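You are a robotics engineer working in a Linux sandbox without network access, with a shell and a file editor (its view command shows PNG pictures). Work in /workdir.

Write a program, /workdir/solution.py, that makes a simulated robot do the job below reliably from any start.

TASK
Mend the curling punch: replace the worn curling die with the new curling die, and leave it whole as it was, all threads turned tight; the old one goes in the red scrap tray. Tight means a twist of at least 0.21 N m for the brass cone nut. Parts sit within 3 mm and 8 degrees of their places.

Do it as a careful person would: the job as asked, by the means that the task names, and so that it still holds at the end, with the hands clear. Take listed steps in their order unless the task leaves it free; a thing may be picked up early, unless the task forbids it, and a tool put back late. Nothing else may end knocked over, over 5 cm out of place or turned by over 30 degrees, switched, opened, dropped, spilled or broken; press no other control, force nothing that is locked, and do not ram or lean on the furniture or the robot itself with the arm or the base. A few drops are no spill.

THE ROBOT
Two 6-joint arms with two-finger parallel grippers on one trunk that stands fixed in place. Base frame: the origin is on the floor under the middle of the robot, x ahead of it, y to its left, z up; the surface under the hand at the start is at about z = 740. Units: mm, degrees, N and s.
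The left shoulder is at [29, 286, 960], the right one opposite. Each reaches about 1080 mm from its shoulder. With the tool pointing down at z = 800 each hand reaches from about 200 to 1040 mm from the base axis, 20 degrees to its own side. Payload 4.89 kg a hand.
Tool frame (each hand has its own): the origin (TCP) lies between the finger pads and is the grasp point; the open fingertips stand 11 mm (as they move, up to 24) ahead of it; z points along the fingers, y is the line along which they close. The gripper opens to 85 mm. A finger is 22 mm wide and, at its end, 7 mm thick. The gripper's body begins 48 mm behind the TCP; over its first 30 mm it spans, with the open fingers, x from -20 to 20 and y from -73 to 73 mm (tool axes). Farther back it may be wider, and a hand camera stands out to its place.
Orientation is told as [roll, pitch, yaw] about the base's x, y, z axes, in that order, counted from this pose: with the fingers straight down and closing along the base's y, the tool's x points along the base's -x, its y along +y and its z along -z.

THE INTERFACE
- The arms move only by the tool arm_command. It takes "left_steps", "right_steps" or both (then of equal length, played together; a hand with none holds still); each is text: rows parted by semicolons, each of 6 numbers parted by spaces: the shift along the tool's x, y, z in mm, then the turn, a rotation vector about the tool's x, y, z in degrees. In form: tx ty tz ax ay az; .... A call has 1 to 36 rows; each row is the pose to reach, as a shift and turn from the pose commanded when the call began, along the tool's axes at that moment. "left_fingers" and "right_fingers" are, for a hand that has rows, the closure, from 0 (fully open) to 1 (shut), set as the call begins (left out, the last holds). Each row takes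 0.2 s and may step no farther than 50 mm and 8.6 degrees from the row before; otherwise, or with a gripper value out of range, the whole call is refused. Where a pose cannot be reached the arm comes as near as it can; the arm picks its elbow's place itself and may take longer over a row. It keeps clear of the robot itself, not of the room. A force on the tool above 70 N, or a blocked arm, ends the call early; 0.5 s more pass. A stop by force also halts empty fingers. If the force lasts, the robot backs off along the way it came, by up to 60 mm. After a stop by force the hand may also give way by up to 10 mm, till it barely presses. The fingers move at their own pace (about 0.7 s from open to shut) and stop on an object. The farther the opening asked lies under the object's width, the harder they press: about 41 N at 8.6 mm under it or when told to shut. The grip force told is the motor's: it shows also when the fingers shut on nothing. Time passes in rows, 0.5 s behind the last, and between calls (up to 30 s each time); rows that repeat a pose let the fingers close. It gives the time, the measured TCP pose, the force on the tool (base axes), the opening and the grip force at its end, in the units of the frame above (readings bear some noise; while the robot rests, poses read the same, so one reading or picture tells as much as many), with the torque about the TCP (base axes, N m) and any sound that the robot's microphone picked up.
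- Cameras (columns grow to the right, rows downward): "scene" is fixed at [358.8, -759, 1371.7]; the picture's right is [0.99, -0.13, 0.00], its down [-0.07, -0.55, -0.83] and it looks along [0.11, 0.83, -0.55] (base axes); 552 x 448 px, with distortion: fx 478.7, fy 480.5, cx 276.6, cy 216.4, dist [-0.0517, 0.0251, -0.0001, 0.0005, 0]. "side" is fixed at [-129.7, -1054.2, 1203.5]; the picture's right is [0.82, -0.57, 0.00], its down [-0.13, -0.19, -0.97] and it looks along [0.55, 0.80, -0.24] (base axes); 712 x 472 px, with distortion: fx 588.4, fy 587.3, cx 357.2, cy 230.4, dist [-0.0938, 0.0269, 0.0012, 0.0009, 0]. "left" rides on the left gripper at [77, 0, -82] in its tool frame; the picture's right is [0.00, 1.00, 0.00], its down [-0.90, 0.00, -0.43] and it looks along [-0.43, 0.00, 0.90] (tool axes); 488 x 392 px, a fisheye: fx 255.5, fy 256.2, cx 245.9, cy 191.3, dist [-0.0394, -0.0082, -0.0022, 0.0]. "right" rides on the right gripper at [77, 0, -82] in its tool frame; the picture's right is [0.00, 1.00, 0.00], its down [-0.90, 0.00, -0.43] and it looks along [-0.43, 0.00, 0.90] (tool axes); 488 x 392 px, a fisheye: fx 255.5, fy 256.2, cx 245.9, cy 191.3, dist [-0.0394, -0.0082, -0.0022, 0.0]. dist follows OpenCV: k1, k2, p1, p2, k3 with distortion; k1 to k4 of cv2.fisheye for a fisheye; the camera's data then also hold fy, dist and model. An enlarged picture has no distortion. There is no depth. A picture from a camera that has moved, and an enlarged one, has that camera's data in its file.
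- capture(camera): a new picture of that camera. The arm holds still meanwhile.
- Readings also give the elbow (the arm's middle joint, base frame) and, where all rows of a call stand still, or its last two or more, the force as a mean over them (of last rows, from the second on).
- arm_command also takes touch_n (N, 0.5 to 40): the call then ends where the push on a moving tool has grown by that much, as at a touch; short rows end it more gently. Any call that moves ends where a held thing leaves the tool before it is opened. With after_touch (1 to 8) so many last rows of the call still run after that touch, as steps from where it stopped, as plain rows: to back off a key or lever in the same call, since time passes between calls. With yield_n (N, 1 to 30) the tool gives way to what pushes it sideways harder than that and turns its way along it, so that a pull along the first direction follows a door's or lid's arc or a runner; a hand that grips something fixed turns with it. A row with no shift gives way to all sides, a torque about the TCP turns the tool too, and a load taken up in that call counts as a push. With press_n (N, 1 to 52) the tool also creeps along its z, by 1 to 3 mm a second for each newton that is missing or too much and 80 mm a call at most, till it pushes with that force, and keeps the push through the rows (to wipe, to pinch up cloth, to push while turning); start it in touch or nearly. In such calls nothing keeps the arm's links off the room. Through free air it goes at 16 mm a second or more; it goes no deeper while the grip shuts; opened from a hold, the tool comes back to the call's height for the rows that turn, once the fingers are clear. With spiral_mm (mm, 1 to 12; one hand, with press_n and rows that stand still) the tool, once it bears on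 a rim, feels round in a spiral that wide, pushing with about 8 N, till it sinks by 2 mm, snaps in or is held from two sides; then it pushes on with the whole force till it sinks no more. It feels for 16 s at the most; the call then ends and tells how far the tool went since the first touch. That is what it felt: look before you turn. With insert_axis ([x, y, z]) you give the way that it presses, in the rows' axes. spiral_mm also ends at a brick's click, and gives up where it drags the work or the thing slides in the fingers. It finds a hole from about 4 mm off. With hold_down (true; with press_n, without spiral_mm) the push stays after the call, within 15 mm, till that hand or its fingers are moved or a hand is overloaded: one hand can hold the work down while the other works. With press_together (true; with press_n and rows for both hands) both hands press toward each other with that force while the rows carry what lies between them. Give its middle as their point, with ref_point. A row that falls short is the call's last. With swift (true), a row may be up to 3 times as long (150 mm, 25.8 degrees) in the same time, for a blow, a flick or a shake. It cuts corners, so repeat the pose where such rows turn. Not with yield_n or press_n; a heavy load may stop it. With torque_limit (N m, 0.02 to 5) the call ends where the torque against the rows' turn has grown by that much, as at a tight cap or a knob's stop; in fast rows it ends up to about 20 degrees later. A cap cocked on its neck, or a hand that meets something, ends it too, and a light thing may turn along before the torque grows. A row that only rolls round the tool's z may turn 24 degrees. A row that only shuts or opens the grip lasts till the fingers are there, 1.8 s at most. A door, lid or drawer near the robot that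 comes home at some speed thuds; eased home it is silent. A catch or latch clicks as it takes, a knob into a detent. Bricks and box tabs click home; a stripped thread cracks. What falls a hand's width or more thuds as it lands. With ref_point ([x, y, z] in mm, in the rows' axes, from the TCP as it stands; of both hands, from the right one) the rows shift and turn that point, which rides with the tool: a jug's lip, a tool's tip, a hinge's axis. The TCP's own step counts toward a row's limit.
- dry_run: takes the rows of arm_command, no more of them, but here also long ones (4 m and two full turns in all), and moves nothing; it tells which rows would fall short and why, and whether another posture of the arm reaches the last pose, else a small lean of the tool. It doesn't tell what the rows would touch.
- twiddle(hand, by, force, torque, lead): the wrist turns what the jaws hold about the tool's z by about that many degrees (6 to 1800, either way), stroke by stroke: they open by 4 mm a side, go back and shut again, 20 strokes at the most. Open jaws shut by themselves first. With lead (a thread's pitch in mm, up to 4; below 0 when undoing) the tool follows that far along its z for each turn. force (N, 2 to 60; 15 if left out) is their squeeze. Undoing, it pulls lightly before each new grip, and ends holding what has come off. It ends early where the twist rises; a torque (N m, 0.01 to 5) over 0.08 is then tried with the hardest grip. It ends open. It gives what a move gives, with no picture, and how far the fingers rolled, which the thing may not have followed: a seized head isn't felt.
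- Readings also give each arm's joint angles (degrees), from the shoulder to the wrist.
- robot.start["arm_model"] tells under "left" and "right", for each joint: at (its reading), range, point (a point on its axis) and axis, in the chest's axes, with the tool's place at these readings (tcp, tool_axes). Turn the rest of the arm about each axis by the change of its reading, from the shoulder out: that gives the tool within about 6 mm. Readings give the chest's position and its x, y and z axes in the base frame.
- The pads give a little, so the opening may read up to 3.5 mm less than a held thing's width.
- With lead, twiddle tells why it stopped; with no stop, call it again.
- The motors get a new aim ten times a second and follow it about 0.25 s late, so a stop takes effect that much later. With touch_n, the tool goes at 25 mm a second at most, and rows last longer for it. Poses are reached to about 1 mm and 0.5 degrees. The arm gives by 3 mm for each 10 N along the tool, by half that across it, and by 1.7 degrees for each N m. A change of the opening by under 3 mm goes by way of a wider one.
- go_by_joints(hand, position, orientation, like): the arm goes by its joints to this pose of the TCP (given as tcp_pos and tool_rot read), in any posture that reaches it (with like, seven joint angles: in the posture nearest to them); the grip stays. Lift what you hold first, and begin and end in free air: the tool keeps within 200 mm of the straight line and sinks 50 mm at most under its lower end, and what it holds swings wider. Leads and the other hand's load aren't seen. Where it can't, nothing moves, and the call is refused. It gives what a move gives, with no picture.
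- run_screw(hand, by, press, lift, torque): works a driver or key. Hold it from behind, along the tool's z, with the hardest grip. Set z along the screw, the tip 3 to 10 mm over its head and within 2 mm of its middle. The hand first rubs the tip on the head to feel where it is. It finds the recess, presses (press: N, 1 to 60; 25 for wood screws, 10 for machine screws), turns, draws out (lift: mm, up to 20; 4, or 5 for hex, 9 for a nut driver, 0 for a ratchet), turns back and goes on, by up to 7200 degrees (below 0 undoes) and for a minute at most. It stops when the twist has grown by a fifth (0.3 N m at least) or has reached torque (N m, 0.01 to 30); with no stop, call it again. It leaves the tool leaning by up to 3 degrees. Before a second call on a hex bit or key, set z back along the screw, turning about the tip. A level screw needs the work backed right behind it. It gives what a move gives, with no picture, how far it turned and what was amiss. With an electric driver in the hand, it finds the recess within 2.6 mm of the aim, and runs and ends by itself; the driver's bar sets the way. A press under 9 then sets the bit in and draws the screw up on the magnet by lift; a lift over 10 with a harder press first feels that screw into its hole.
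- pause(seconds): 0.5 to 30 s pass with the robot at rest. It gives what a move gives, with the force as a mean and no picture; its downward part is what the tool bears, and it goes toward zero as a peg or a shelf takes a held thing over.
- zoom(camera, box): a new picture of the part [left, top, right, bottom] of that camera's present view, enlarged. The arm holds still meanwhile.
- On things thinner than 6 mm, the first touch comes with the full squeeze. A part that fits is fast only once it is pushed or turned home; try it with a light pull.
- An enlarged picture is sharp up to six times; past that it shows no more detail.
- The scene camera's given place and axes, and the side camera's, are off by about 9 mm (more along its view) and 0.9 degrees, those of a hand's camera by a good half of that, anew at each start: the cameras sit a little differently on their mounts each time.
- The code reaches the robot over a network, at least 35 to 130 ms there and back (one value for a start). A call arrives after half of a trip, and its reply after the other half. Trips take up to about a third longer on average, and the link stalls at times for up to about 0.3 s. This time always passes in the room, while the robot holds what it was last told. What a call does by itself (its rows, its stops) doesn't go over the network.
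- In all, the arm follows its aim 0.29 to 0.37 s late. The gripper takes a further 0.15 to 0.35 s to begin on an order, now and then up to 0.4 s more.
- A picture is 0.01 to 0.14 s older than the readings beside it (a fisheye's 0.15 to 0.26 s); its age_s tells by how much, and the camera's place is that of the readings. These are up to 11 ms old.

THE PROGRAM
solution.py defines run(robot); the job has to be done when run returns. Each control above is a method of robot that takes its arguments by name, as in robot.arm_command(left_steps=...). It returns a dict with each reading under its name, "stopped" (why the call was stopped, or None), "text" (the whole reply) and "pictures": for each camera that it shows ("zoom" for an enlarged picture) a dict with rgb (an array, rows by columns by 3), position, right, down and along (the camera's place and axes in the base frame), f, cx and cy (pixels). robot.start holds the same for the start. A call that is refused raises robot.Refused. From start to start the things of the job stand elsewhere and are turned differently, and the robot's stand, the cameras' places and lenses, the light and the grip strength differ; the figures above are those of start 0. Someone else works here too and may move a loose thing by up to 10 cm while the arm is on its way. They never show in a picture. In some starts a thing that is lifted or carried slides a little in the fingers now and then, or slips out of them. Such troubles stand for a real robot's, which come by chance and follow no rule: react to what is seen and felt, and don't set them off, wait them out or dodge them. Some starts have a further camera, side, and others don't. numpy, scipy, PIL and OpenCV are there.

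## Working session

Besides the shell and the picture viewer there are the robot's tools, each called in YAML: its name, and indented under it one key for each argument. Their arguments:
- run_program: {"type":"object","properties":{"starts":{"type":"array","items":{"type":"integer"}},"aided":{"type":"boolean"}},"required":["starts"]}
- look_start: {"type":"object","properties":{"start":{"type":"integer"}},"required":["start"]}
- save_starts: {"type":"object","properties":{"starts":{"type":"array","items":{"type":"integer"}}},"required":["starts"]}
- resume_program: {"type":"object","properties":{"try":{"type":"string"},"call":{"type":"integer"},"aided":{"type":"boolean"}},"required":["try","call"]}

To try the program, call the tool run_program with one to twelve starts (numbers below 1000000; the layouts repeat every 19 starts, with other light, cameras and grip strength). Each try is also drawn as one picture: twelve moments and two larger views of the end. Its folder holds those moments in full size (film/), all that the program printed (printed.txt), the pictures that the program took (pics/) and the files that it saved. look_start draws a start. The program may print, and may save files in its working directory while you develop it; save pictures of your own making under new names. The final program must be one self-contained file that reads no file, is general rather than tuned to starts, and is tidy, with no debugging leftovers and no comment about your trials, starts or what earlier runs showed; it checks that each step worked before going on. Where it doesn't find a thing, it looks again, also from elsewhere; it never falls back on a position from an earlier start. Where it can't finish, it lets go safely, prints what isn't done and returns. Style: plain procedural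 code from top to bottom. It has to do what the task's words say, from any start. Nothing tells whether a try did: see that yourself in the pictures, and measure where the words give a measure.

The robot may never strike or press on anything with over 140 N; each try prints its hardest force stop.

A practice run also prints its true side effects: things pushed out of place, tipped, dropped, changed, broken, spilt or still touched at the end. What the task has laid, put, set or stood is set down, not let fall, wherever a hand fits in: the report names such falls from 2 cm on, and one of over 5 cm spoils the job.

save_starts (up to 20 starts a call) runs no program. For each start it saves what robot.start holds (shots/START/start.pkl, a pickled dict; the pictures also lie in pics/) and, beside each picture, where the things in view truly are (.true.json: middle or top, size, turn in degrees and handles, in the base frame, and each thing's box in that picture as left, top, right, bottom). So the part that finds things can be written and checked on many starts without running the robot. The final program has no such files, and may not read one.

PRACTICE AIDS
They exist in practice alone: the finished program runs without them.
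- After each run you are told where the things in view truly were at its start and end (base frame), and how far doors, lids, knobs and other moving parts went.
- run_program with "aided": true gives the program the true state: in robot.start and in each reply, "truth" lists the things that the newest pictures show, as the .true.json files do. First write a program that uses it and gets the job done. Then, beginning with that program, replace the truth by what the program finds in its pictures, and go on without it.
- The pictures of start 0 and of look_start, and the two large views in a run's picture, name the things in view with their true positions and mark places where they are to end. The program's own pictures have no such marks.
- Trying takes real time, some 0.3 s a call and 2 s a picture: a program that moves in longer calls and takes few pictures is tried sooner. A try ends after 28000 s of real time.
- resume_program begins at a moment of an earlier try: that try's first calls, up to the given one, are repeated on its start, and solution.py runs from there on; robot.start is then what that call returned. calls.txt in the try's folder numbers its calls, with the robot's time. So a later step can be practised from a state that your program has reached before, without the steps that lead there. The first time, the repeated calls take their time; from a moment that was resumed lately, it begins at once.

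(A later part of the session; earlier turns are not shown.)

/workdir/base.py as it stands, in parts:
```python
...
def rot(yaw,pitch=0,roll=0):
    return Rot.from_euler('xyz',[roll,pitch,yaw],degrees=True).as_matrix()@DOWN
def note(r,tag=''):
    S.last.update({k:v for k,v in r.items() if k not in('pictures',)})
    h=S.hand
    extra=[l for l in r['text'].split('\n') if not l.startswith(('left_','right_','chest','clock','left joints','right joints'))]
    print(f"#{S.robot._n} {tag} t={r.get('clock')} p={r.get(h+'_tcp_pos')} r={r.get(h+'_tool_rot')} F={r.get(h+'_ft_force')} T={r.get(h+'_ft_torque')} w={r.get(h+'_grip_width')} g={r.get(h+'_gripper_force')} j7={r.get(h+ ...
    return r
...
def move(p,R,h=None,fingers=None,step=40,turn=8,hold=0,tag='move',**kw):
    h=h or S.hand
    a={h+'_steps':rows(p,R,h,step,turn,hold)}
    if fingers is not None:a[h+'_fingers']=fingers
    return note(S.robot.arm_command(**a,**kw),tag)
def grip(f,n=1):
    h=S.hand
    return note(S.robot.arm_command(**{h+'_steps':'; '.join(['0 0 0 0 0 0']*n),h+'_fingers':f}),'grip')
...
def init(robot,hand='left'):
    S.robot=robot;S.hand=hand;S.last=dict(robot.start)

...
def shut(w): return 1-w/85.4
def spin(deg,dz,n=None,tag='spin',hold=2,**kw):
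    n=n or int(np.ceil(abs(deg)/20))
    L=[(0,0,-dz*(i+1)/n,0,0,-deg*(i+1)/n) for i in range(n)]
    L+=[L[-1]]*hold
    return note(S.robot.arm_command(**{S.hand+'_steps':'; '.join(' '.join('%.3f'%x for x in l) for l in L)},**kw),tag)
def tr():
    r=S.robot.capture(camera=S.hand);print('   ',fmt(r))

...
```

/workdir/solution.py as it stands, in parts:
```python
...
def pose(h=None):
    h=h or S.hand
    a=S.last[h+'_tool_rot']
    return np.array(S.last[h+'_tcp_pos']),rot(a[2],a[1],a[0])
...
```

resume_program:
  try: "008_start7"
  call: 204
  aided: true

```text
start 7: the program ran to its end; ended at 427 s after 96 calls; force stops 0; side effects: none; picture: runs/009_start7/film.png
truly, at the start (base frame, mm): new curling die middle [331.0, 179.0, 748.0], turned -158.0 degrees; nylon pilot cone middle [385.0, 10.0, 835.0], turned -90.0 degrees; brass cone nut middle [385.0, 10.0, 861.0], turned -90.0 degrees; worn curling die middle [385.0, 10.0, 810.0], turned -90.0 degrees; red scrap tray top [352.0, -114.0, 744.0], turned -10.0 degrees; curling punch leaflet middle [625.0, 134.0, 873.0], turned -82.0 degrees; brass ejector middle [595.0, 395.0, 774.0], turned -90.0 degrees; brass ejector middle [537.0, 395.0, 774.0], turned -90.0 degrees; brass ejector middle [653.0, 395.0, 774.0], turned -90.0 degrees; brass ejector middle [479.0, 395.0, 774.0], turned -90.0 degrees; brass ejector middle [711.0, 395.0, 774.0], turned -90.0 degrees; five-cup stack middle [600.0, -380.0, 773.0], turned -140.0 degrees; five-cup stack middle [705.0, -370.0, 773.0], turned -90.0 degrees; nylon cup mould middle [592.0, 478.0, 764.0], turned -90.0 degrees; blue clamp bell middle [695.0, 474.0, 765.0], turned -90.0 degrees; nylon cup mould middle [495.0, 478.0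, 764.0], turned -90.0 degrees
truly, at the end (base frame, mm): new curling die middle [385.0, 10.0, 810.0], turned -151.0 degrees; nylon pilot cone middle [385.0, 10.0, 835.0], turned -92.0 degrees; brass cone nut middle [385.0, 10.0, 861.0], turned 105.0 degrees; worn curling die middle [352.0, -115.0, 752.0], turned -55.0 degrees; red scrap tray top [352.0, -114.0, 744.0], turned -10.0 degrees; red scrap tray middle [352.0, -114.0, 751.0], turned -10.0 degrees; curling punch leaflet middle [625.0, 134.0, 873.0], turned -82.0 degrees; five-cup stack middle [570.0, -475.0, 773.0], turned -70.0 degrees; five-cup stack middle [600.0, -380.0, 773.0], turned -140.0 degrees; five-cup stack middle [675.0, -465.0, 773.0], turned -15.0 degrees; five-cup stack middle [705.0, -370.0, 773.0], turned -90.0 degrees; brass ejector middle [479.0, 395.0, 774.0], turned -90.0 degrees; brass ejector middle [537.0, 395.0, 774.0], turned -90.0 degrees
0.0, -0.1] T=[-0.06, -0.17, 0.21] w=30.3 g=34.5 j7=71.7  
#56 tight t=370.6 p=[385.1, 9.9, 878.7] r=[0.0, 0.0, 32.7] F=[-0.5, -0.6, -0.3] T=[-0.19, -0.17, 0.2] w=30.3 g=34.8 j7=69.5  
#57 tight t=372.1 p=[385.1, 9.9, 878.7] r=[0.0, 0.0, 31.0] F=[0.2, 0.6, 1.0] T=[0.15, 0.02, 0.24] w=30.3 g=35.2 j7=67.7  
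#58 tight t=373.6 p=[385.2, 9.9, 878.6] r=[0.0, 0.0, 29.1] F=[-0.1, 1.1, 1.8] T=[0.07, 0.13, 0.31] w=30.3 g=34.9 j7=65.8  
#59 tight t=375.1 p=[385.2, 10.0, 878.6] r=[0.0, 0.0, 26.9] F=[1.8, -1.2, 0.2] T=[0.15, 0.05, 0.18] w=30.3 g=35.4 j7=63.7  
#60 tight t=376.6 p=[385.3, 10.0, 878.6] r=[0.0, -0.1, 25.1] F=[-1.0, 1.5, 1.6] T=[-0.01, 0.11, 0.33] w=30.3 g=35.3 j7=61.9  
    new c 385 10 810 y-151 t0 | nylon 385 10 835 y-92 t0 | brass 385 10 861 y105 t0 | worn  352 -115 752 y-55 t0
#62 grip t=378.0 p=[385.3, 10.0, 878.6] r=[0.0, 0.0, 24.5] F=[0.7, 0.0, -0.1] T=[-0.01, -0.01, 0.03] w=41.5 g=0.1 j7=61.3  
#63 move t=379.5 p=[384.1, 10.1, 930.2] r=[0.0, -0.1, -0.1] F=[0.1, 0.3, 0.9] T=[0.02, 0.0, 0.0] w=41.5 g=0.1 j7=36.7  
tiny [384.1, 10.2, 929.9] [0.1, -0.1, -0.1]
tiny [384.1, 10.2, 929.9] [0.1, -0.1, -0.1]
tiny [384.1, 10.2, 929.9] [0.1, -0.1, -0.1]
tiny [384.1, 10.2, 929.9] [0.1, -0.1, -0.1]
0.3 [384.1, 10.2, 929.9] [0.1, -0.1, -0.1]
0.3 [384.1, 10.2, 929.9] [0.1, -0.1, -0.1]
0.3 [384.1, 10.2, 929.9] [0.1, -0.1, -0.1]
0.3 [384.7, 10.6, 929.9] [0.1, -0.1, -0.1]
0.3 [384.7, 10.6, 929.9] [0.1, -0.1, -0.1]
0.3 [384.7, 10.6, 929.9] [0.1, -0.1, -0.1]
2 [384.8, 10.8, 927.7] [0.1, -0.1, -0.1]
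2 [383.8, 9.7, 930.6] [0.1, -0.1, -0.1]
2 [384.4, 9.9, 928.7] [0.1, -0.1, -0.1]
2 [385.1, 10.4, 930.3] [0.0, -0.1, -0.1]
2 [384.8, 10.5, 928.5] [0.1, -0.1, -0.1]
2 [384.9, 10.5, 930.6] [0.1, -0.1, -0.1]
2hold [385.5, 9.8, 928.8] [0.1, -0.1, -0.1]
2hold [385.0, 10.2, 930.4] [0.1, -0.1, -0.1]
2hold [384.7, 10.2, 928.4] [0.1, -0.1, -0.1]
2hold [385.2, 10.2, 930.5] [0.1, -0.1, -0.1]
2hold [385.2, 10.1, 928.5] [0.1, -0.1, -0.1]
2hold [384.9, 9.9, 930.4] [0.1, -0.1, -0.1]
30 [384.4, 10.6, 959.4] [0.1, -0.1, -0.1]
30 [384.4, 9.2, 931.0] [0.1, -0.1, -0.1]
30 [383.0, 9.3, 961.5] [0.1, -0.1, -0.1]
30 [383.9, 8.2, 931.2] [0.1, -0.1, -0.1]
30 [384.0, 9.5, 961.9] [0.0, -0.1, -0.1]
30 [383.7, 7.9, 931.4] [0.1, -0.1, -0.1]
30slow [385.0, 10.0, 959.1] [0.1, -0.1, -0.1]
30slow [385.0, 9.7, 930.1] [0.1, -0.1, -0.1]
30slow [384.9, 9.6, 960.2] [0.1, -0.1, -0.1]
30slow [384.6, 9.9, 931.1] [0.1, -0.1, -0.1]
30slow [384.7, 9.7, 960.2] [0.1, -0.1, -0.1]
30slow [384.8, 9.3, 930.5] [0.1, -0.1, -0.1]
```

```bash
cd /workdir; cat runs/009*/printed.txt | grep -e ' in ' -e brass -e tight | sed 's/new c.*nylon/nylon/; s/| worn.*//' | cut -c1-200 | head -40; tail -1 runs/009*/calls.txt
```

```text
#3 in t=273.2 p=[385.0, 10.2, 887.9] r=[0.2, 0.1, -175.2] F=[-0.9, 0.3, 5.3] T=[0.22, 0.08, 0.0] w=30.7 g=34.5 j7=-138.5  
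    nylon 385 10 835 y-90 t0 | brass 385 10 867 y-158 t0 
#9 in t=285.2 p=[384.3, 10.1, 886.7] r=[0.0, -0.3, -175.1] F=[-1.5, -2.9, 3.6] T=[0.02, 0.01, 0.04] w=30.5 g=34.7 j7=-138.4  
    nylon 385 10 835 y-90 t0 | brass 385 10 866 y-98 t0 
#15 in t=297.2 p=[384.2, 9.9, 885.7] r=[0.1, -0.2, -175.3] F=[-4.0, -0.3, 5.4] T=[0.03, 0.03, 0.03] w=30.9 g=34.5 j7=-138.6  
    nylon 385 10 835 y-90 t0 | brass 385 10 865 y-38 t0 
#21 in t=309.0 p=[385.1, 9.9, 884.0] r=[-0.1, 0.1, -175.0] F=[1.9, 3.4, 5.0] T=[0.02, 0.01, 0.01] w=31.0 g=34.8 j7=-138.2  
    nylon 385 10 835 y-90 t0 | brass 385 10 864 y22 t0 
#27 in t=321.5 p=[385.4, 10.0, 882.3] r=[0.0, 0.0, -175.4] F=[-1.6, 0.7, 4.6] T=[0.0, 0.06, 0.02] w=30.3 g=35.0 j7=-138.7  
    nylon 385 10 835 y-90 t0 | brass 385 10 863 y82 t0 
#33 in t=333.3 p=[385.1, 10.0, 881.0] r=[0.0, 0.1, -175.1] F=[-0.1, 0.4, 4.8] T=[0.02, 0.01, 0.04] w=30.9 g=34.8 j7=-138.3  
    nylon 385 10 835 y-90 t0 | brass 385 10 862 y143 t0 
#39 in t=345.8 p=[385.3, 10.0, 879.8] r=[-0.1, 0.0, -175.2] F=[1.0, 3.3, 5.2] T=[-0.02, 0.0, 0.0] w=30.7 g=34.8 j7=-138.4  
    nylon 385 10 835 y-90 t0 | brass 385 10 861 y-157 t0 
#45 in t=355.3 p=[385.1, 9.9, 878.7] r=[0.0, 0.0, 50.0] F=[0.4, -0.7, 0.5] T=[0.03, -0.06, -0.1] w=30.3 g=35.3 j7=86.7 STOP stopped in row 6 (left hand): the torque grew by the amount asked; the comma
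    nylon 385 10 835 y-90 t0 | brass 385 10 861 y129 t0 
#47 tight t=356.9 p=[385.1, 9.9, 878.7] r=[0.0, 0.0, 50.8] F=[0.8, -0.7, 0.1] T=[-0.02, 0.03, 0.21] w=30.3 g=34.6 j7=87.6  
#48 tight t=358.4 p=[385.1, 9.9, 878.7] r=[0.0, 0.0, 48.7] F=[0.3, -0.1, -0.5] T=[0.11, 0.02, 0.09] w=30.3 g=34.8 j7=85.5  
#49 tight t=359.9 p=[385.1, 9.9, 878.7] r=[0.0, 0.0, 46.9] F=[0.6, 0.8, 0.5] T=[0.07, 0.17, 0.16] w=30.3 g=35.0 j7=83.7  
#50 tight t=361.4 p=[385.1, 9.9, 878.7] r=[0.0, 0.0, 44.9] F=[-1.9, 1.1, 3.3] T=[0.03, 0.06, 0.13] w=30.3 g=34.9 j7=81.6  
#51 tight t=362.9 p=[385.1, 9.9, 878.7] r=[0.0, 0.0, 42.9] F=[-1.4, 0.5, 1.4] T=[-0.09, -0.18, 0.17] w=30.3 g=34.6 j7=79.6  
#52 tight t=364.4 p=[385.1, 9.9, 878.7] r=[0.0, 0.0, 40.9] F=[0.4, -0.5, 1.0] T=[-0.12, -0.21, 0.16] w=30.3 g=35.5 j7=77.6  
#53 tight t=366.1 p=[385.1, 9.9, 878.7] r=[0.0, 0.0, 38.7] F=[0.7, -0.5, 0.0] T=[-0.04, -0.06, 0.23] w=30.3 g=34.8 j7=75.4  
#54 tight t=367.6 p=[385.1, 9.9, 878.7] r=[0.0, 0.0, 36.9] F=[1.1, -1.2, 0.5] T=[-0.04, -0.15, 0.18] w=30.3 g=34.7 j7=73.7  
#55 tight t=369.1 p=[385.1, 9.9, 878.7] r=[0.0, 0.0, 35.0] F=[1.0, 0.0, -0.1] T=[-0.06, -0.17, 0.21] w=30.3 g=34.5 j7=71.7  
#56 tight t=370.6 p=[385.1, 9.9, 878.7] r=[0.0, 0.0, 32.7] F=[-0.5, -0.6, -0.3] T=[-0.19, -0.17, 0.2] w=30.3 g=34.8 j7=69.5  
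#57 tight t=372.1 p=[385.1, 9.9, 878.7] r=[0.0, 0.0, 31.0] F=[0.2, 0.6, 1.0] T=[0.15, 0.02, 0.24] w=30.3 g=35.2 j7=67.7  
#58 tight t=373.6 p=[385.2, 9.9, 878.6] r=[0.0, 0.0, 29.1] F=[-0.1, 1.1, 1.8] T=[0.07, 0.13, 0.31] w=30.3 g=34.9 j7=65.8  
#59 tight t=375.1 p=[385.2, 10.0, 878.6] r=[0.0, 0.0, 26.9] F=[1.8, -1.2, 0.2] T=[0.15, 0.05, 0.18] w=30.3 g=35.4 j7=63.7  
#60 tight t=376.6 p=[385.3, 10.0, 878.6] r=[0.0, -0.1, 25.1] F=[-1.0, 1.5, 1.6] T=[-0.01, 0.11, 0.33] w=30.3 g=35.3 j7=61.9  
    nylon 385 10 835 y-92 t0 | brass 385 10 861 y105 t0 
300 427.2 s arm_command
```

```bash
cd /workdir; grep -n "376.6" runs/009_start7/calls.txt; cat base.py > solution.py; cat >> solution.py <<'E'
def run(robot):
    init(robot)
    for k in range(22):
        r=spin(-5,0,n=2,hold=3,tag='tight')
        if 'crack' in r['text']: break
    tr()
    print(r['text'][-700:])
E
```

```text
263:263 376.6 s arm_command
264:264 376.6 s capture
```

resume_program:
  try: "009_start7"
  call: 263
  aided: true

```text
start 7: the program ran to its end; ended at 415 s after 23 calls; force stops 0; side effects: curl nut is still touched; picture: runs/010_start7/film.png
truly, at the start (base frame, mm): new curling die middle [331.0, 179.0, 748.0], turned -158.0 degrees; nylon pilot cone middle [385.0, 10.0, 835.0], turned -90.0 degrees; brass cone nut middle [385.0, 10.0, 861.0], turned -90.0 degrees; worn curling die middle [385.0, 10.0, 810.0], turned -90.0 degrees; red scrap tray top [352.0, -114.0, 744.0], turned -10.0 degrees; curling punch leaflet middle [625.0, 134.0, 873.0], turned -82.0 degrees; brass ejector middle [595.0, 395.0, 774.0], turned -90.0 degrees; brass ejector middle [537.0, 395.0, 774.0], turned -90.0 degrees; brass ejector middle [653.0, 395.0, 774.0], turned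 -90.0 degrees; brass ejector middle [479.0, 395.0, 774.0], turned -90.0 degrees; brass ejector middle [711.0, 395.0, 774.0], turned -90.0 degrees; five-cup stack middle [600.0, -380.0, 773.0], turned -140.0 degrees; five-cup stack middle [705.0, -370.0, 773.0], turned -90.0 degrees; nylon cup mould middle [592.0, 478.0, 764.0], turned -90.0 degrees; blue clamp bell middle [695.0, 474.0, 765.0], turned -90.0 degrees; nylon cup mould middle [495.0, 478.0, 764.0], turned -90.0 degrees
truly, at the end (base frame, mm): new curling die middle [385.0, 10.0, 810.0], turned -152.0 degrees; nylon pilot cone middle [385.0, 10.0, 835.0], turned -96.0 degrees; brass cone nut middle [385.0, 10.0, 861.0], turned 91.0 degrees; worn curling die middle [352.0, -115.0, 752.0], turned -55.0 degrees; red scrap tray top [352.0, -114.0, 744.0], turned -10.0 degrees; red scrap tray middle [352.0, -114.0, 751.0], turned -10.0 degrees; curling punch leaflet middle [625.0, 134.0, 873.0], turned -82.0 degrees; five-cup stack middle [570.0, -475.0, 773.0], turned -70.0 degrees; five-cup stack middle [600.0, -380.0, 773.0], turned -140.0 degrees; five-cup stack middle [675.0, -465.0, 773.0], turned -15.0 degrees; brass ejector middle [479.0, 395.0, 774.0], turned -90.0 degrees; five-cup stack middle [705.0, -370.0, 773.0], turned -90.0 degrees; brass ejector middle [537.0, 395.0, 774.0], turned -90.0 degrees; brass ejector middle [595.0, 395.0, 774.0], turned -90.0 degrees
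 0.27] w=31.2 g=35.0 j7=20.3  
#11 tight t=394.3 p=[385.3, 9.9, 880.6] r=[-0.2, 0.0, -21.4] F=[-0.2, -4.3, 0.3] T=[-0.21, -0.04, 0.03] w=31.2 g=34.6 j7=15.3  
#12 tight t=396.1 p=[385.2, 9.8, 880.6] r=[0.2, -0.2, -26.6] F=[0.0, -0.3, -1.0] T=[-0.16, 0.02, 0.17] w=30.2 g=34.4 j7=10.2  
#13 tight t=397.8 p=[384.9, 9.9, 880.6] r=[0.1, -0.2, -31.4] F=[0.2, -0.1, -0.5] T=[-0.25, 0.15, 0.28] w=30.2 g=34.4 j7=5.4  
#14 tight t=399.5 p=[385.2, 9.7, 880.5] r=[0.0, -0.3, -36.3] F=[-1.1, -3.0, 0.0] T=[0.06, -0.2, 0.17] w=30.8 g=35.4 j7=0.4  
#15 tight t=401.2 p=[385.1, 9.8, 880.4] r=[0.1, 0.0, -41.5] F=[0.0, 0.1, 0.2] T=[-0.19, 0.15, 0.17] w=30.8 g=35.2 j7=-4.7  
#16 tight t=402.9 p=[385.1, 9.8, 880.4] r=[0.1, -0.1, -46.7] F=[0.1, -0.3, 0.1] T=[-0.24, 0.16, 0.05] w=30.8 g=34.7 j7=-9.9  
#17 tight t=404.6 p=[384.6, 10.4, 880.2] r=[0.1, -0.1, -51.7] F=[0.7, -0.7, -0.5] T=[0.04, -0.16, 0.0] w=30.7 g=35.4 j7=-14.9  
#18 tight t=406.3 p=[384.8, 10.1, 880.2] r=[0.1, -0.1, -56.3] F=[0.1, -1.4, 0.3] T=[-0.06, -0.05, 0.2] w=30.9 g=34.9 j7=-19.6  
#19 tight t=408.0 p=[384.7, 10.4, 880.3] r=[0.1, -0.1, -61.4] F=[-0.6, -0.1, -0.1] T=[-0.11, 0.12, 0.18] w=30.9 g=35.3 j7=-24.6  
#20 tight t=409.7 p=[385.1, 10.0, 880.3] r=[0.1, -0.1, -66.5] F=[0.3, -0.3, -0.4] T=[-0.12, 0.13, 0.26] w=30.9 g=34.6 j7=-29.7  
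#21 tight t=411.4 p=[385.1, 10.1, 880.2] r=[0.1, -0.1, -71.9] F=[-1.2, 0.5, 0.1] T=[-0.09, 0.2, 0.03] w=30.9 g=34.8 j7=-35.1  
#22 tight t=413.1 p=[385.1, 10.1, 880.2] r=[0.1, -0.1, -76.2] F=[-0.3, 0.4, -0.4] T=[-0.07, 0.01, 0.22] w=30.5 g=34.7 j7=-39.5  
#23 tight t=414.8 p=[385.0, 10.5, 880.3] r=[0.0, -0.1, -81.0] F=[-1.6, 0.6, -0.5] T=[0.02, -0.09, 0.31] w=30.5 g=34.8 j7=-44.3  
    new c 385 10 810 y-152 t0 | nylon 385 10 835 y-96 t0 | brass 385 10 861 y91 t0 | worn  352 -115 752 y-55 t0
ce: [-0.3, -0.19, -0.06]
left_ft_torque: [0.02, -0.09, 0.31]
left_grip_width: 30.5
left_gripper_force: 34.8
left_joint angles: [36.7, 14.0, 0.0, 115.6, 129.7, 89.9, -44.3]
left_elbow: [136.8, 352.1, 1371.5]
right_tcp_pos: [451.1, -450.5, 1100.9]
right_tool_rot: [0.0, 0.0, 0.0]
right_ft_force: [-0.7, -0.4, -0.1]
right_mean force: [-0.18, -0.1, 0.06]
right_ft_torque: [0.03, 0.01, -0.01]
right_grip_width: 85.2
right_gripper_force: 0.0
right_joint angles: [-24.4, -16.8, 0.0, 110.3, 93.5, 90.0, -24.4]
right_elbow: [-50.4, -365.1, 1366.0]
left joints allow a turn about the tool's z of: [130.0, -220.0]
chest position: [0.1, 0.0, 959.9]
chest axes: [[1.0, 0.0, 0.0], [0.0, 1.0, 0.0], [0.0, 0.0, 1.0]]
```

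```bash
cd /workdir; head -10 runs/010*/printed.txt | cut -c1-200; cat runs/005*/printed.txt | grep -c .
```

```text
#2 tight t=379.0 p=[385.7, 10.5, 880.7] r=[0.0, -0.1, 23.7] F=[1.3, -1.3, 0.4] T=[0.01, -0.03, 0.25] w=30.4 g=34.8 j7=60.5  
#3 tight t=380.7 p=[385.4, 10.4, 880.7] r=[0.0, -0.1, 18.7] F=[-0.1, 0.6, -0.1] T=[-0.06, -0.09, 0.26] w=31.1 g=35.0 j7=55.5  
#4 tight t=382.4 p=[385.5, 10.4, 880.6] r=[0.0, -0.1, 13.8] F=[0.3, -0.9, 0.4] T=[0.13, 0.1, 0.29] w=31.1 g=34.7 j7=50.6  
#5 tight t=384.1 p=[385.6, 10.4, 880.6] r=[0.0, -0.1, 8.7] F=[0.5, -0.3, 0.7] T=[0.02, -0.04, 0.19] w=31.1 g=34.8 j7=45.5  
#6 tight t=385.8 p=[385.6, 10.3, 880.6] r=[0.0, -0.1, 3.5] F=[0.6, -0.4, 1.1] T=[0.0, -0.08, 0.15] w=31.1 g=34.9 j7=40.3  
#7 tight t=387.5 p=[385.6, 10.4, 880.6] r=[-0.2, -0.1, -1.6] F=[0.7, -4.8, -0.4] T=[-0.1, -0.05, 0.11] w=30.1 g=34.8 j7=35.0  
#8 tight t=389.2 p=[385.5, 10.2, 880.7] r=[0.1, 0.2, -6.5] F=[0.6, -2.0, 0.1] T=[0.02, -0.09, 0.09] w=30.1 g=34.2 j7=30.3  
#9 tight t=390.9 p=[385.5, 10.2, 880.6] r=[0.1, 0.1, -11.3] F=[0.2, -0.5, 0.9] T=[0.22, -0.05, 0.32] w=31.2 g=35.0 j7=25.4  
#10 tight t=392.6 p=[384.5, 10.0, 880.5] r=[0.0, 0.0, -16.5] F=[-0.1, -1.0, 1.1] T=[-0.15, 0.04, 0.27] w=31.2 g=35.0 j7=20.3  
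#11 tight t=394.3 p=[385.3, 9.9, 880.6] r=[-0.2, 0.0, -21.4] F=[-0.2, -4.3, 0.3] T=[-0.21, -0.04, 0.03] w=31.2 g=34.6 j7=15.3  
80
```

```bash
cd /workdir; grep -n "355.3" runs/009_start7/calls.txt; cat base.py > solution.py; cat >> solution.py <<'E'
def run(robot):
    init(robot)
    def yaw():
        r=robot.capture(camera='left'); print('    ',[(t['name'][:5],t['yaw']) for t in r['truth'] if 'cone' in t['name']])
    for lim in (0.15,0.2,0.25,0.3,0.35,0.4,0.5,0.6,0.8):
        grip(shut(42))
        move([385,10,878],rot(50),turn=20)
        grip(1)
        r=spin(-36,0,n=18,hold=0,torque_limit=lim,tag='lim%g'%lim)
        yaw()
        if 'crack' in r['text']: break
    grip(shut(42))
    for t in (0.3,0.5):
        move([385,10,878],rot(50),turn=20)
        r=note(robot.twiddle(hand='left',by=90,force=40,torque=t,lead=1),'tw')
        yaw()
    move([385,10,878],rot(0),turn=20)
    grip(1)
    for k in range(14):
        spin(4,0,n=4,hold=0,tag='loose')
    yaw()
E
```

```text
248:248 355.3 s arm_command
```

resume_program:
  try: "009_start7"
  call: 248
  aided: true

```text
start 7: the program ran to its end; ended at 478 s after 69 calls; force stops 0; side effects: curl nut is still touched; picture: runs/011_start7/film.png
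truly, at the start (base frame, mm): new curling die middle [331.0, 179.0, 748.0], turned -158.0 degrees; nylon pilot cone middle [385.0, 10.0, 835.0], turned -90.0 degrees; brass cone nut middle [385.0, 10.0, 861.0], turned -90.0 degrees; worn curling die middle [385.0, 10.0, 810.0], turned -90.0 degrees; red scrap tray top [352.0, -114.0, 744.0], turned -10.0 degrees; curling punch leaflet middle [625.0, 134.0, 873.0], turned -82.0 degrees; brass ejector middle [595.0, 395.0, 774.0], turned -90.0 degrees; brass ejector middle [537.0, 395.0, 774.0], turned -90.0 degrees; brass ejector middle [653.0, 395.0, 774.0], turned -90.0 degrees; brass ejector middle [479.0, 395.0, 774.0], turned -90.0 degrees; brass ejector middle [711.0, 395.0, 774.0], turned -90.0 degrees; five-cup stack middle [600.0, -380.0, 773.0], turned -140.0 degrees; five-cup stack middle [705.0, -370.0, 773.0], turned -90.0 degrees; nylon cup mould middle [592.0, 478.0, 764.0], turned -90.0 degrees; blue clamp bell middle [695.0, 474.0, 765.0], turned -90.0 degrees; nylon cup mould middle [495.0, 478.0, 764.0], turned -90.0 degrees
truly, at the end (base frame, mm): new curling die middle [385.0, 10.0, 810.0], turned -150.0 degrees; nylon pilot cone middle [385.0, 10.0, 835.0], turned -89.0 degrees; brass cone nut middle [385.0, 10.0, 861.0], turned 129.0 degrees; worn curling die middle [352.0, -115.0, 752.0], turned -55.0 degrees; red scrap tray top [352.0, -114.0, 744.0], turned -10.0 degrees; red scrap tray middle [352.0, -114.0, 751.0], turned -10.0 degrees; curling punch leaflet middle [625.0, 134.0, 873.0], turned -82.0 degrees; five-cup stack middle [570.0, -475.0, 773.0], turned -70.0 degrees; five-cup stack middle [600.0, -380.0, 773.0], turned -140.0 degrees; five-cup stack middle [675.0, -465.0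, 773.0], turned -15.0 degrees; brass ejector middle [479.0, 395.0, 774.0], turned -90.0 degrees; five-cup stack middle [705.0, -370.0, 773.0], turned -90.0 degrees; brass ejector middle [537.0, 395.0, 774.0], turned -90.0 degrees; brass ejector middle [595.0, 395.0, 774.0], turned -90.0 degrees
rist rose to the torque asked for
     [('nylon', -92.0), ('brass', 89.0)]
#51 move t=434.4 p=[385.1, 10.1, 878.8] r=[0.0, 0.0, 50.0] F=[0.3, 0.4, 0.5] T=[-0.02, 0.0, -0.01] w=46.7 g=0.1 j7=86.7  
#52 tw t=451.8 p=[385.3, 10.1, 878.7] r=[0.0, 0.0, 26.8] F=[-0.2, -0.6, -0.3] T=[0.0, -0.02, 0.02] w=46.7 g=0.0 j7=63.5 STOP fingers rolled: 55.0 strokes: 2 stopped: the twist at the wrist rose to the torque asked for
     [('nylon', -93.0), ('brass', 88.0)]
#54 move t=452.9 p=[384.6, 9.5, 877.6] r=[0.0, 0.0, 0.2] F=[0.1, -0.5, 0.1] T=[-0.03, -0.01, -0.01] w=46.7 g=0.0 j7=37.1  
#55 grip t=454.9 p=[384.7, 10.0, 877.6] r=[0.1, 0.0, 0.2] F=[0.3, 2.3, -0.2] T=[-0.01, 0.05, -0.02] w=30.9 g=34.6 j7=37.0  
#56 loose t=457.3 p=[384.6, 10.0, 877.1] r=[0.0, 0.1, 4.1] F=[0.4, 0.0, -2.7] T=[0.06, 0.07, -0.08] w=30.9 g=35.3 j7=40.9  
#57 loose t=459.7 p=[384.6, 9.8, 877.1] r=[0.0, 0.2, 8.1] F=[-0.4, -0.7, -3.2] T=[-0.18, -0.05, -0.16] w=30.3 g=35.0 j7=44.8  
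#58 loose t=461.2 p=[384.5, 9.8, 877.2] r=[0.0, 0.3, 11.6] F=[-0.2, -0.3, -4.2] T=[0.0, -0.05, -0.32] w=30.3 g=34.9 j7=48.3  
#59 loose t=462.7 p=[384.7, 9.8, 877.4] r=[0.1, 0.1, 15.4] F=[-1.4, 0.0, -4.1] T=[-0.01, 0.03, -0.42] w=30.8 g=34.7 j7=52.2  
#60 loose t=464.2 p=[384.7, 9.8, 877.5] r=[0.0, 0.1, 19.5] F=[-0.5, 1.0, -2.1] T=[0.06, 0.14, -0.4] w=30.8 g=34.5 j7=56.2  
#61 loose t=465.7 p=[384.7, 9.8, 877.5] r=[0.0, 0.1, 23.5] F=[-2.1, 1.2, 0.2] T=[0.06, 0.1, -0.27] w=30.8 g=34.6 j7=60.3  
#62 loose t=467.2 p=[384.7, 9.7, 877.6] r=[0.0, 0.2, 27.5] F=[-2.1, 1.0, 0.1] T=[-0.06, -0.04, -0.33] w=30.8 g=35.1 j7=64.2  
#63 loose t=468.7 p=[384.8, 9.8, 877.6] r=[0.0, 0.3, 31.5] F=[-4.7, -1.2, 0.8] T=[-0.06, -0.01, -0.32] w=30.8 g=34.8 j7=68.1  
#64 loose t=470.2 p=[384.8, 9.7, 877.6] r=[0.0, 0.1, 35.6] F=[-2.9, -3.1, 0.5] T=[-0.05, 0.05, -0.32] w=30.8 g=34.9 j7=72.3  
#65 loose t=471.7 p=[384.8, 9.7, 877.6] r=[0.0, 0.1, 39.7] F=[1.9, -1.2, -1.5] T=[0.08, 0.21, -0.21] w=30.8 g=34.7 j7=76.5  
#66 loose t=473.2 p=[384.8, 9.7, 877.6] r=[0.1, 0.2, 43.7] F=[2.2, -1.0, -3.0] T=[0.04, 0.18, -0.24] w=30.8 g=35.3 j7=80.4  
#67 loose t=474.8 p=[384.8, 9.7, 877.6] r=[0.1, 0.2, 47.6] F=[-2.2, 1.8, -0.5] T=[-0.08, -0.05, -0.2] w=30.8 g=34.4 j7=84.4  
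#68 loose t=476.3 p=[384.9, 9.7, 877.6] r=[0.2, 0.2, 51.7] F=[0.8, -0.2, -1.9] T=[0.1, -0.12, -0.2] w=30.8 g=34.8 j7=88.4  
#69 loose t=477.8 p=[384.9, 9.6, 877.6] r=[0.2, 0.2, 55.7] F=[0.8, -0.3, -0.9] T=[0.12, -0.13, -0.13] w=30.8 g=34.9 j7=92.4  
     [('nylon', -89.0), ('brass', 129.0)]
```

```bash
cd /workdir; grep -v -e grip -e move -e loose runs/011*/printed.txt | sed 's/stopped in row.*//; s/p=\[[^]]*\]//' | cut -c1-220
```

```text
#5 lim0.15 t=361.2  r=[-0.1, -0.1, 49.2] F=[-0.4, -0.2, 0.8] T=[-0.02, 0.01, -0.17] w=30.8 g=34.4 j7=86.0 STOP 
     [('nylon', -90.0), ('brass', 132.0)]
#10 lim0.2 t=366.3  r=[-0.1, -0.1, 46.3] F=[-0.6, 0.1, 0.4] T=[0.01, 0.0, -0.22] w=30.8 g=35.5 j7=83.1 STOP 
     [('nylon', -90.0), ('brass', 128.0)]
#15 lim0.25 t=373.2  r=[0.0, -0.1, 42.0] F=[-1.4, -0.5, -0.2] T=[-0.08, 0.0, -0.26] w=30.1 g=34.7 j7=78.7 STOP 
     [('nylon', -90.0), ('brass', 121.0)]
#20 lim0.3 t=378.1  r=[0.0, -0.1, 46.7] F=[0.0, -0.1, 0.9] T=[0.03, -0.06, -0.2] w=31.0 g=34.9 j7=83.4 STOP 
     [('nylon', -90.0), ('brass', 117.0)]
#25 lim0.35 t=383.2  r=[0.0, 0.0, 45.3] F=[-1.1, 0.9, 2.3] T=[0.06, 0.09, -0.16] w=30.6 g=35.0 j7=82.1 STOP 
     [('nylon', -90.0), ('brass', 113.0)]
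#30 lim0.4 t=389.7  r=[0.0, 0.0, 42.4] F=[-0.1, -0.2, 0.0] T=[0.0, -0.02, -0.34] w=30.9 g=34.9 j7=79.2 STOP 
     [('nylon', -90.0), ('brass', 106.0)]
#35 lim0.5 t=397.8  r=[-0.2, 0.1, 32.4] F=[-0.5, -0.9, -0.4] T=[0.01, -0.02, -0.26] w=30.7 g=34.4 j7=69.1 STOP 
     [('nylon', -91.0), ('brass', 92.0)]
#40 lim0.6 t=407.5  r=[0.0, 0.1, 14.5] F=[0.2, 0.0, 0.7] T=[-0.01, 0.04, 0.25] w=30.9 g=34.9 j7=51.2  
     [('nylon', -92.0), ('brass', 90.0)]
#45 lim0.8 t=417.2  r=[-0.1, 0.1, 14.4] F=[-1.1, 0.4, 0.0] T=[-0.09, -0.02, 0.18] w=31.1 g=35.0 j7=51.1  
     [('nylon', -92.0), ('brass', 89.0)]
#49 tw t=433.4  r=[0.0, 0.0, 49.0] F=[0.6, 0.8, -0.5] T=[0.0, -0.03, 0.01] w=46.7 g=0.0 j7=85.7 STOP fingers rolled: 0.0 strokes: 2 stopped: the twist at the wrist rose to the torque asked for
     [('nylon', -92.0), ('brass', 89.0)]
#52 tw t=451.8  r=[0.0, 0.0, 26.8] F=[-0.2, -0.6, -0.3] T=[0.0, -0.02, 0.02] w=46.7 g=0.0 j7=63.5 STOP fingers rolled: 55.0 strokes: 2 stopped: the twist at the wrist rose to the torque asked for
     [('nylon', -93.0), ('brass', 88.0)]
     [('nylon', -89.0), ('brass', 129.0)]
```

```bash
cd /workdir; mkdir -p src; cat > src/a_motion.py <<'E'
"""Mend the curling punch: nut, cone and worn die off; new die, cone and nut on.

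One hand does the work and its camera does the measuring. Lengths are in mm, angles in degrees.
"""
from types import SimpleNamespace

import cv2
import numpy as np
from scipy import ndimage
from scipy.optimize import least_squares
from scipy.spatial.transform import Rotation

UP = np.array([0.0, 0.0, 1.0])
FINGERS_DOWN = np.diag([-1.0, 1.0, -1.0])
FULL_OPENING = 85.4
S = SimpleNamespace()


class Trouble(Exception):
    """A step cannot be finished."""


class Lost(Exception):
    """The held part has left the fingers."""


# ---------------------------------------------------------------- moving the hand

def turned(vector):
    return Rotation.from_rotvec(vector, degrees=True).as_matrix()


def turn_between(first, second):
    return Rotation.from_matrix(second @ first.T).as_rotvec(degrees=True)


def wrapped(angle, period=360.0):
    return (angle + period / 2) % period - period / 2


def reading(name):
    return np.array(S.reply[S.hand + "_" + name], float)


def tool_pose():
    axes = Rotation.from_euler("xyz", reading("tool_rot"), degrees=True).as_matrix()
    return reading("tcp_pos"), axes @ FINGERS_DOWN


def take_hand(hand):
    """Make this the hand that all moves refer to."""
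    S.hand = hand
    S.aim, S.axes = tool_pose()
    S.yaw, S.doubt = reading("tool_rot")[2], 1.0


def middle_yaw(place):
    """The yaw at which the last joint is about in the middle of its range over this place."""
    base, shoulder = np.array(S.robot.start["arm_model"][S.hand]["point"][:2])[:, :2]
    reach = np.asarray(place)[:2] - base
    sideways = np.arcsin(min(1.0, np.linalg.norm(shoulder - base) / np.linalg.norm(reach)))
    return np.degrees(np.arctan2(reach[1], reach[0]) + (sideways if S.hand == "left" else -sideways))


def send(rows, opening=None, **options):
    options[S.hand + "_steps"] = "; ".join(" ".join("%.3f" % v for v in row) for row in rows)
    if opening is not None:
        options[S.hand + "_fingers"] = float(np.clip(1 - opening / FULL_OPENING, 0, 1))
    S.reply = S.robot.arm_command(**options)
    return S.reply["stopped"]


def trust_reading(noise):
    """Rows count from the commanded pose, which is not told: refine its estimate in free air."""
    place, axes = tool_pose()
    gain = S.doubt / (S.doubt + noise)
    S.aim = S.aim + gain * (place - S.aim)
    S.axes = turned(gain * turn_between(S.axes, axes)) @ S.axes
    S.doubt = S.doubt * (1 - gain) + 0.002


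def move(place, yaw=None, lean=(0, 0, 0), opening=None, step=35.0, touch=None):
    """Go straight to a pose. With touch, go evenly and tell whether something was met."""
    place = np.array(place, float)
    yaw = S.yaw if yaw is None else yaw
    start, start_axes, start_yaw = S.aim, S.axes, S.yaw
    spin = (yaw - start_yaw) * UP
    rest = turn_between(turned(spin) @ start_axes, turned(lean) @ turned(yaw * UP) @ FINGERS_DOWN)
    way = np.linalg.norm(place - start)
    count = max(way / step, (abs(spin[2]) + np.linalg.norm(rest)) / 8.2, 1.0)
    if touch:
        shares = np.linspace(0, 1, int(np.ceil(count)) + 1)[1:]
    else:
        pace = np.r_[0.5, np.ones(int(np.ceil(max(count - 1.2, 0)))), 0.5, 0.2]
        shares = np.cumsum(pace) / pace.sum()
    per_call = 20 if abs(spin[2]) > 160 else 36
    for first in range(0, len(shares), per_call):
        poses = [(start + t * (place - start), turned(t * rest) @ turned(t * spin) @ start_axes)
                 for t in shares[first:first + per_call]]
        rows = [np.r_[S.axes.T @ (p - S.aim), S.axes.T @ turn_between(S.axes, a)] for p, a in poses]
        stopped = send(rows, opening, **({"touch_n": touch} if touch else {}))
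        S.aim, S.axes = poses[-1]
        S.yaw = start_yaw + spin[2] * shares[first:first + per_call][-1]
        if stopped and "as was asked" in stopped:
            line = (place - start) / max(way, 1e-6)
            S.aim = start + line * (line @ (reading("tcp_pos") - start))
            return True
        if stopped or np.linalg.norm(reading("tcp_pos") - S.aim) > 12:
            S.aim, S.axes = tool_pose()
            S.yaw += wrapped(reading("tool_rot")[2] - S.yaw)
            S.doubt = 1.0
            raise Trouble("a move was cut short (%s)" % (stopped or "out of reach"))
    if not touch:
        trust_reading(1.0)
    return False


def set_opening(width):
    send([np.zeros(6)], width)
    return float(reading("grip_width"))


# ---------------------------------------------------------------- cameras

def as_view(picture, own=True):
    """A picture with its camera; own marks the working hand's camera, whose mount is calibrated."""
    return SimpleNamespace(
        rgb=np.asarray(picture["rgb"]), own=own, position=np.array(picture["position"], float),
        axes=np.array([picture[k] for k in ("right", "down", "along")], float).T,
        focal=np.array([picture["f"], picture.get("fy", picture["f"])]),
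        centre=np.array([picture["cx"], picture["cy"]]),
        model=picture.get("model"), dist=picture.get("dist"))


def camera_pose(view, mount=None):
    mount = S.mount if mount is None else mount
    if not view.own:
        return view.position, view.axes
    return view.position + view.axes @ mount[:3], view.axes @ turned(mount[3:])


def project(view, points, mount=None):
    position, axes = camera_pose(view, mount)
    local = (np.asarray(points, float) - position) @ axes
    flat = local[..., :2] / np.maximum(local[..., 2:], 1e-3)
    radius = np.maximum(np.linalg.norm(flat, axis=-1, keepdims=True), 1e-9)
    if view.model == "fisheye":
        angle = np.arctan(radius)
        flat = flat / radius * angle * (1 + sum(k * angle ** (2 * i + 2) for i, k in enumerate(view.dist)))
    elif view.model:
        square = np.minimum(radius, 1.0) ** 2
        flat = flat * (1 + view.dist[0] * square + view.dist[1] * square ** 2)
    return flat * view.focal + view.centre


def hand_camera():
    """The working hand's wide view as it would be taken now, without a new picture."""
    view = as_view(S.robot.start["pictures"][S.hand])
    first_axes = Rotation.from_euler("xyz", S.robot.start[S.hand + "_tool_rot"], degrees=True).as_matrix()
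    place, axes = tool_pose()
    carry = axes @ (first_axes @ FINGERS_DOWN).T
    view.position = place + carry @ (view.position - S.robot.start[S.hand + "_tcp_pos"])
    view.axes = carry @ view.axes
    return view


def settle():
    """Pictures lag behind the readings, so rest before taking one."""
    if S.reply is not S.rested:
        S.reply = S.rested = S.robot.pause(seconds=0.5)


def wide_view():
    settle()
    return as_view(S.robot.capture(camera=S.hand)["pictures"][S.hand])


def close_view(point, radius):
    """An enlarged picture of what lies within radius of the point."""
    settle()
    camera = hand_camera()
    size = np.array(camera.rgb.shape[1::-1])
    half = np.clip(radius * camera.focal[0] / np.linalg.norm(point - camera.position), 30, 150)
    middle = np.clip(project(camera, point), half, size - half)
    box = [int(v) for v in np.r_[middle - half, middle + half]]
    return as_view(S.robot.zoom(camera=S.hand, box=box)["pictures"]["zoom"])
E
cat > src/dev.py <<'E'


# ---- development harness
import pickle as _pk, time as _tm, builtins as _bi, sys as _sys
class _Proxy:
    def __init__(s, robot):
        s._r = robot; s.start = robot.start; s.Refused = robot.Refused; s.truth = robot.start.get('truth'); s.n = 0
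        s.f = open('log.txt', 'w'); s.t0 = _tm.time()
    def __getattr__(s, name):
        def call(**kw):
            r = getattr(s._r, name)(**kw); s.n += 1
            fr = _sys._getframe(1); names = []
            while fr and len(names) < 6:
                if fr.f_code.co_name not in ('send', 'call', 'run', '<module>', '<listcomp>') and not fr.f_code.co_name.startswith('_'): names.append(fr.f_code.co_name)
                fr = fr.f_back
            h = getattr(S, 'hand', 'left')
            if r.get('truth') and r.get('pictures'): s.truth = r['truth']
            who = '<'.join(names[:4])
            if name in ('zoom', 'capture'):
                pic = list(r['pictures'].values())[0]
                _pk.dump(dict(pic=pic, who=names, reply={k: v for k, v in S.reply.items() if k not in ('pictures', 'truth')}, truth=r.get('truth'), hand=h, mount=getattr(S, 'mount', None)), open('v%03d.pkl' % s.n, 'wb'))
                tr = ' | '.join('%s %d %d %d y%d t%d' % (t['name'][:5], *t['centre'], t['yaw'], t['tilt']) for t in r.get('truth') or [] if ('cone' in t['name'] or 'die' in t['name']))
                s.f.write('#%d %s %s %s\n' % (s.n, name, who, tr))
            elif name != 'pause':
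                extra = [l for l in r['text'].split('\n') if not l.startswith(('left_', 'right_', 'chest', 'clock', 'left joints', 'right joints'))]
                s.f.write('#%d %s t=%s p=%s r=%s F=%s T=%s w=%s g=%s %s\n' % (s.n, who, r.get('clock'), r.get(h + '_tcp_pos'), r.get(h + '_tool_rot'), r.get(h + '_ft_force'), r.get(h + '_ft_torque'), r.get(h + '_grip_width'), r.get(h + '_gripper_force'), ' '.join(extra)[:260]))
            s.f.flush()
            return r
        return call
def log(*a):
    np.set_printoptions(precision=2, suppress=True, linewidth=200)
    _bi.print('   >>', *a, file=S.robot.f, flush=True)
def truth(name):
    for t in S.robot.truth or []:
        if t['name'] == name: return t
E
cat > src/collect.py <<'E'
def run(robot):
    S.robot = _Proxy(robot); S.reply = robot.start; S.mount = np.zeros(6); S.rested = None
    nut = np.array(truth('brass cone nut')['centre']) + [0, 0, 9]
    die = np.array(truth('new curling die')['centre']) + [0, 0, 8]
    hand = 'left' if nut[1] > -30 else 'right'
    take_hand('right' if hand == 'left' else 'left')
    move([450, -520 if hand == 'left' else 520, 1130], 0)
    take_hand(hand)
    mid = middle_yaw(nut)
    move(nut + [0, 0, 260], 0)
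    wide_view(); close_view(nut - [0, 0, 40], 60)
    for yaw, d, lean in ((0, 130, 0), (0, 50, 20), (0, 50, -20), (90, 45, 0), (-90, 45, 0), (0, 35, 0)):
        l = turned(mid * UP) @ [lean, 0, 0]
        move(nut + turned(l) @ [0, 0, d], mid + yaw, l)
        close_view(nut - [0, 0, 20], 45)
    move(nut + [0, 0, 100], 0); move([*die[:2], 970], 0)
    wide_view(); close_view(die, 45)
    print(_tm.time() - S.robot.t0, _tm.ctime())
E
cat src/a_motion.py src/dev.py src/collect.py > solution.py
```

```text
(no output)
```

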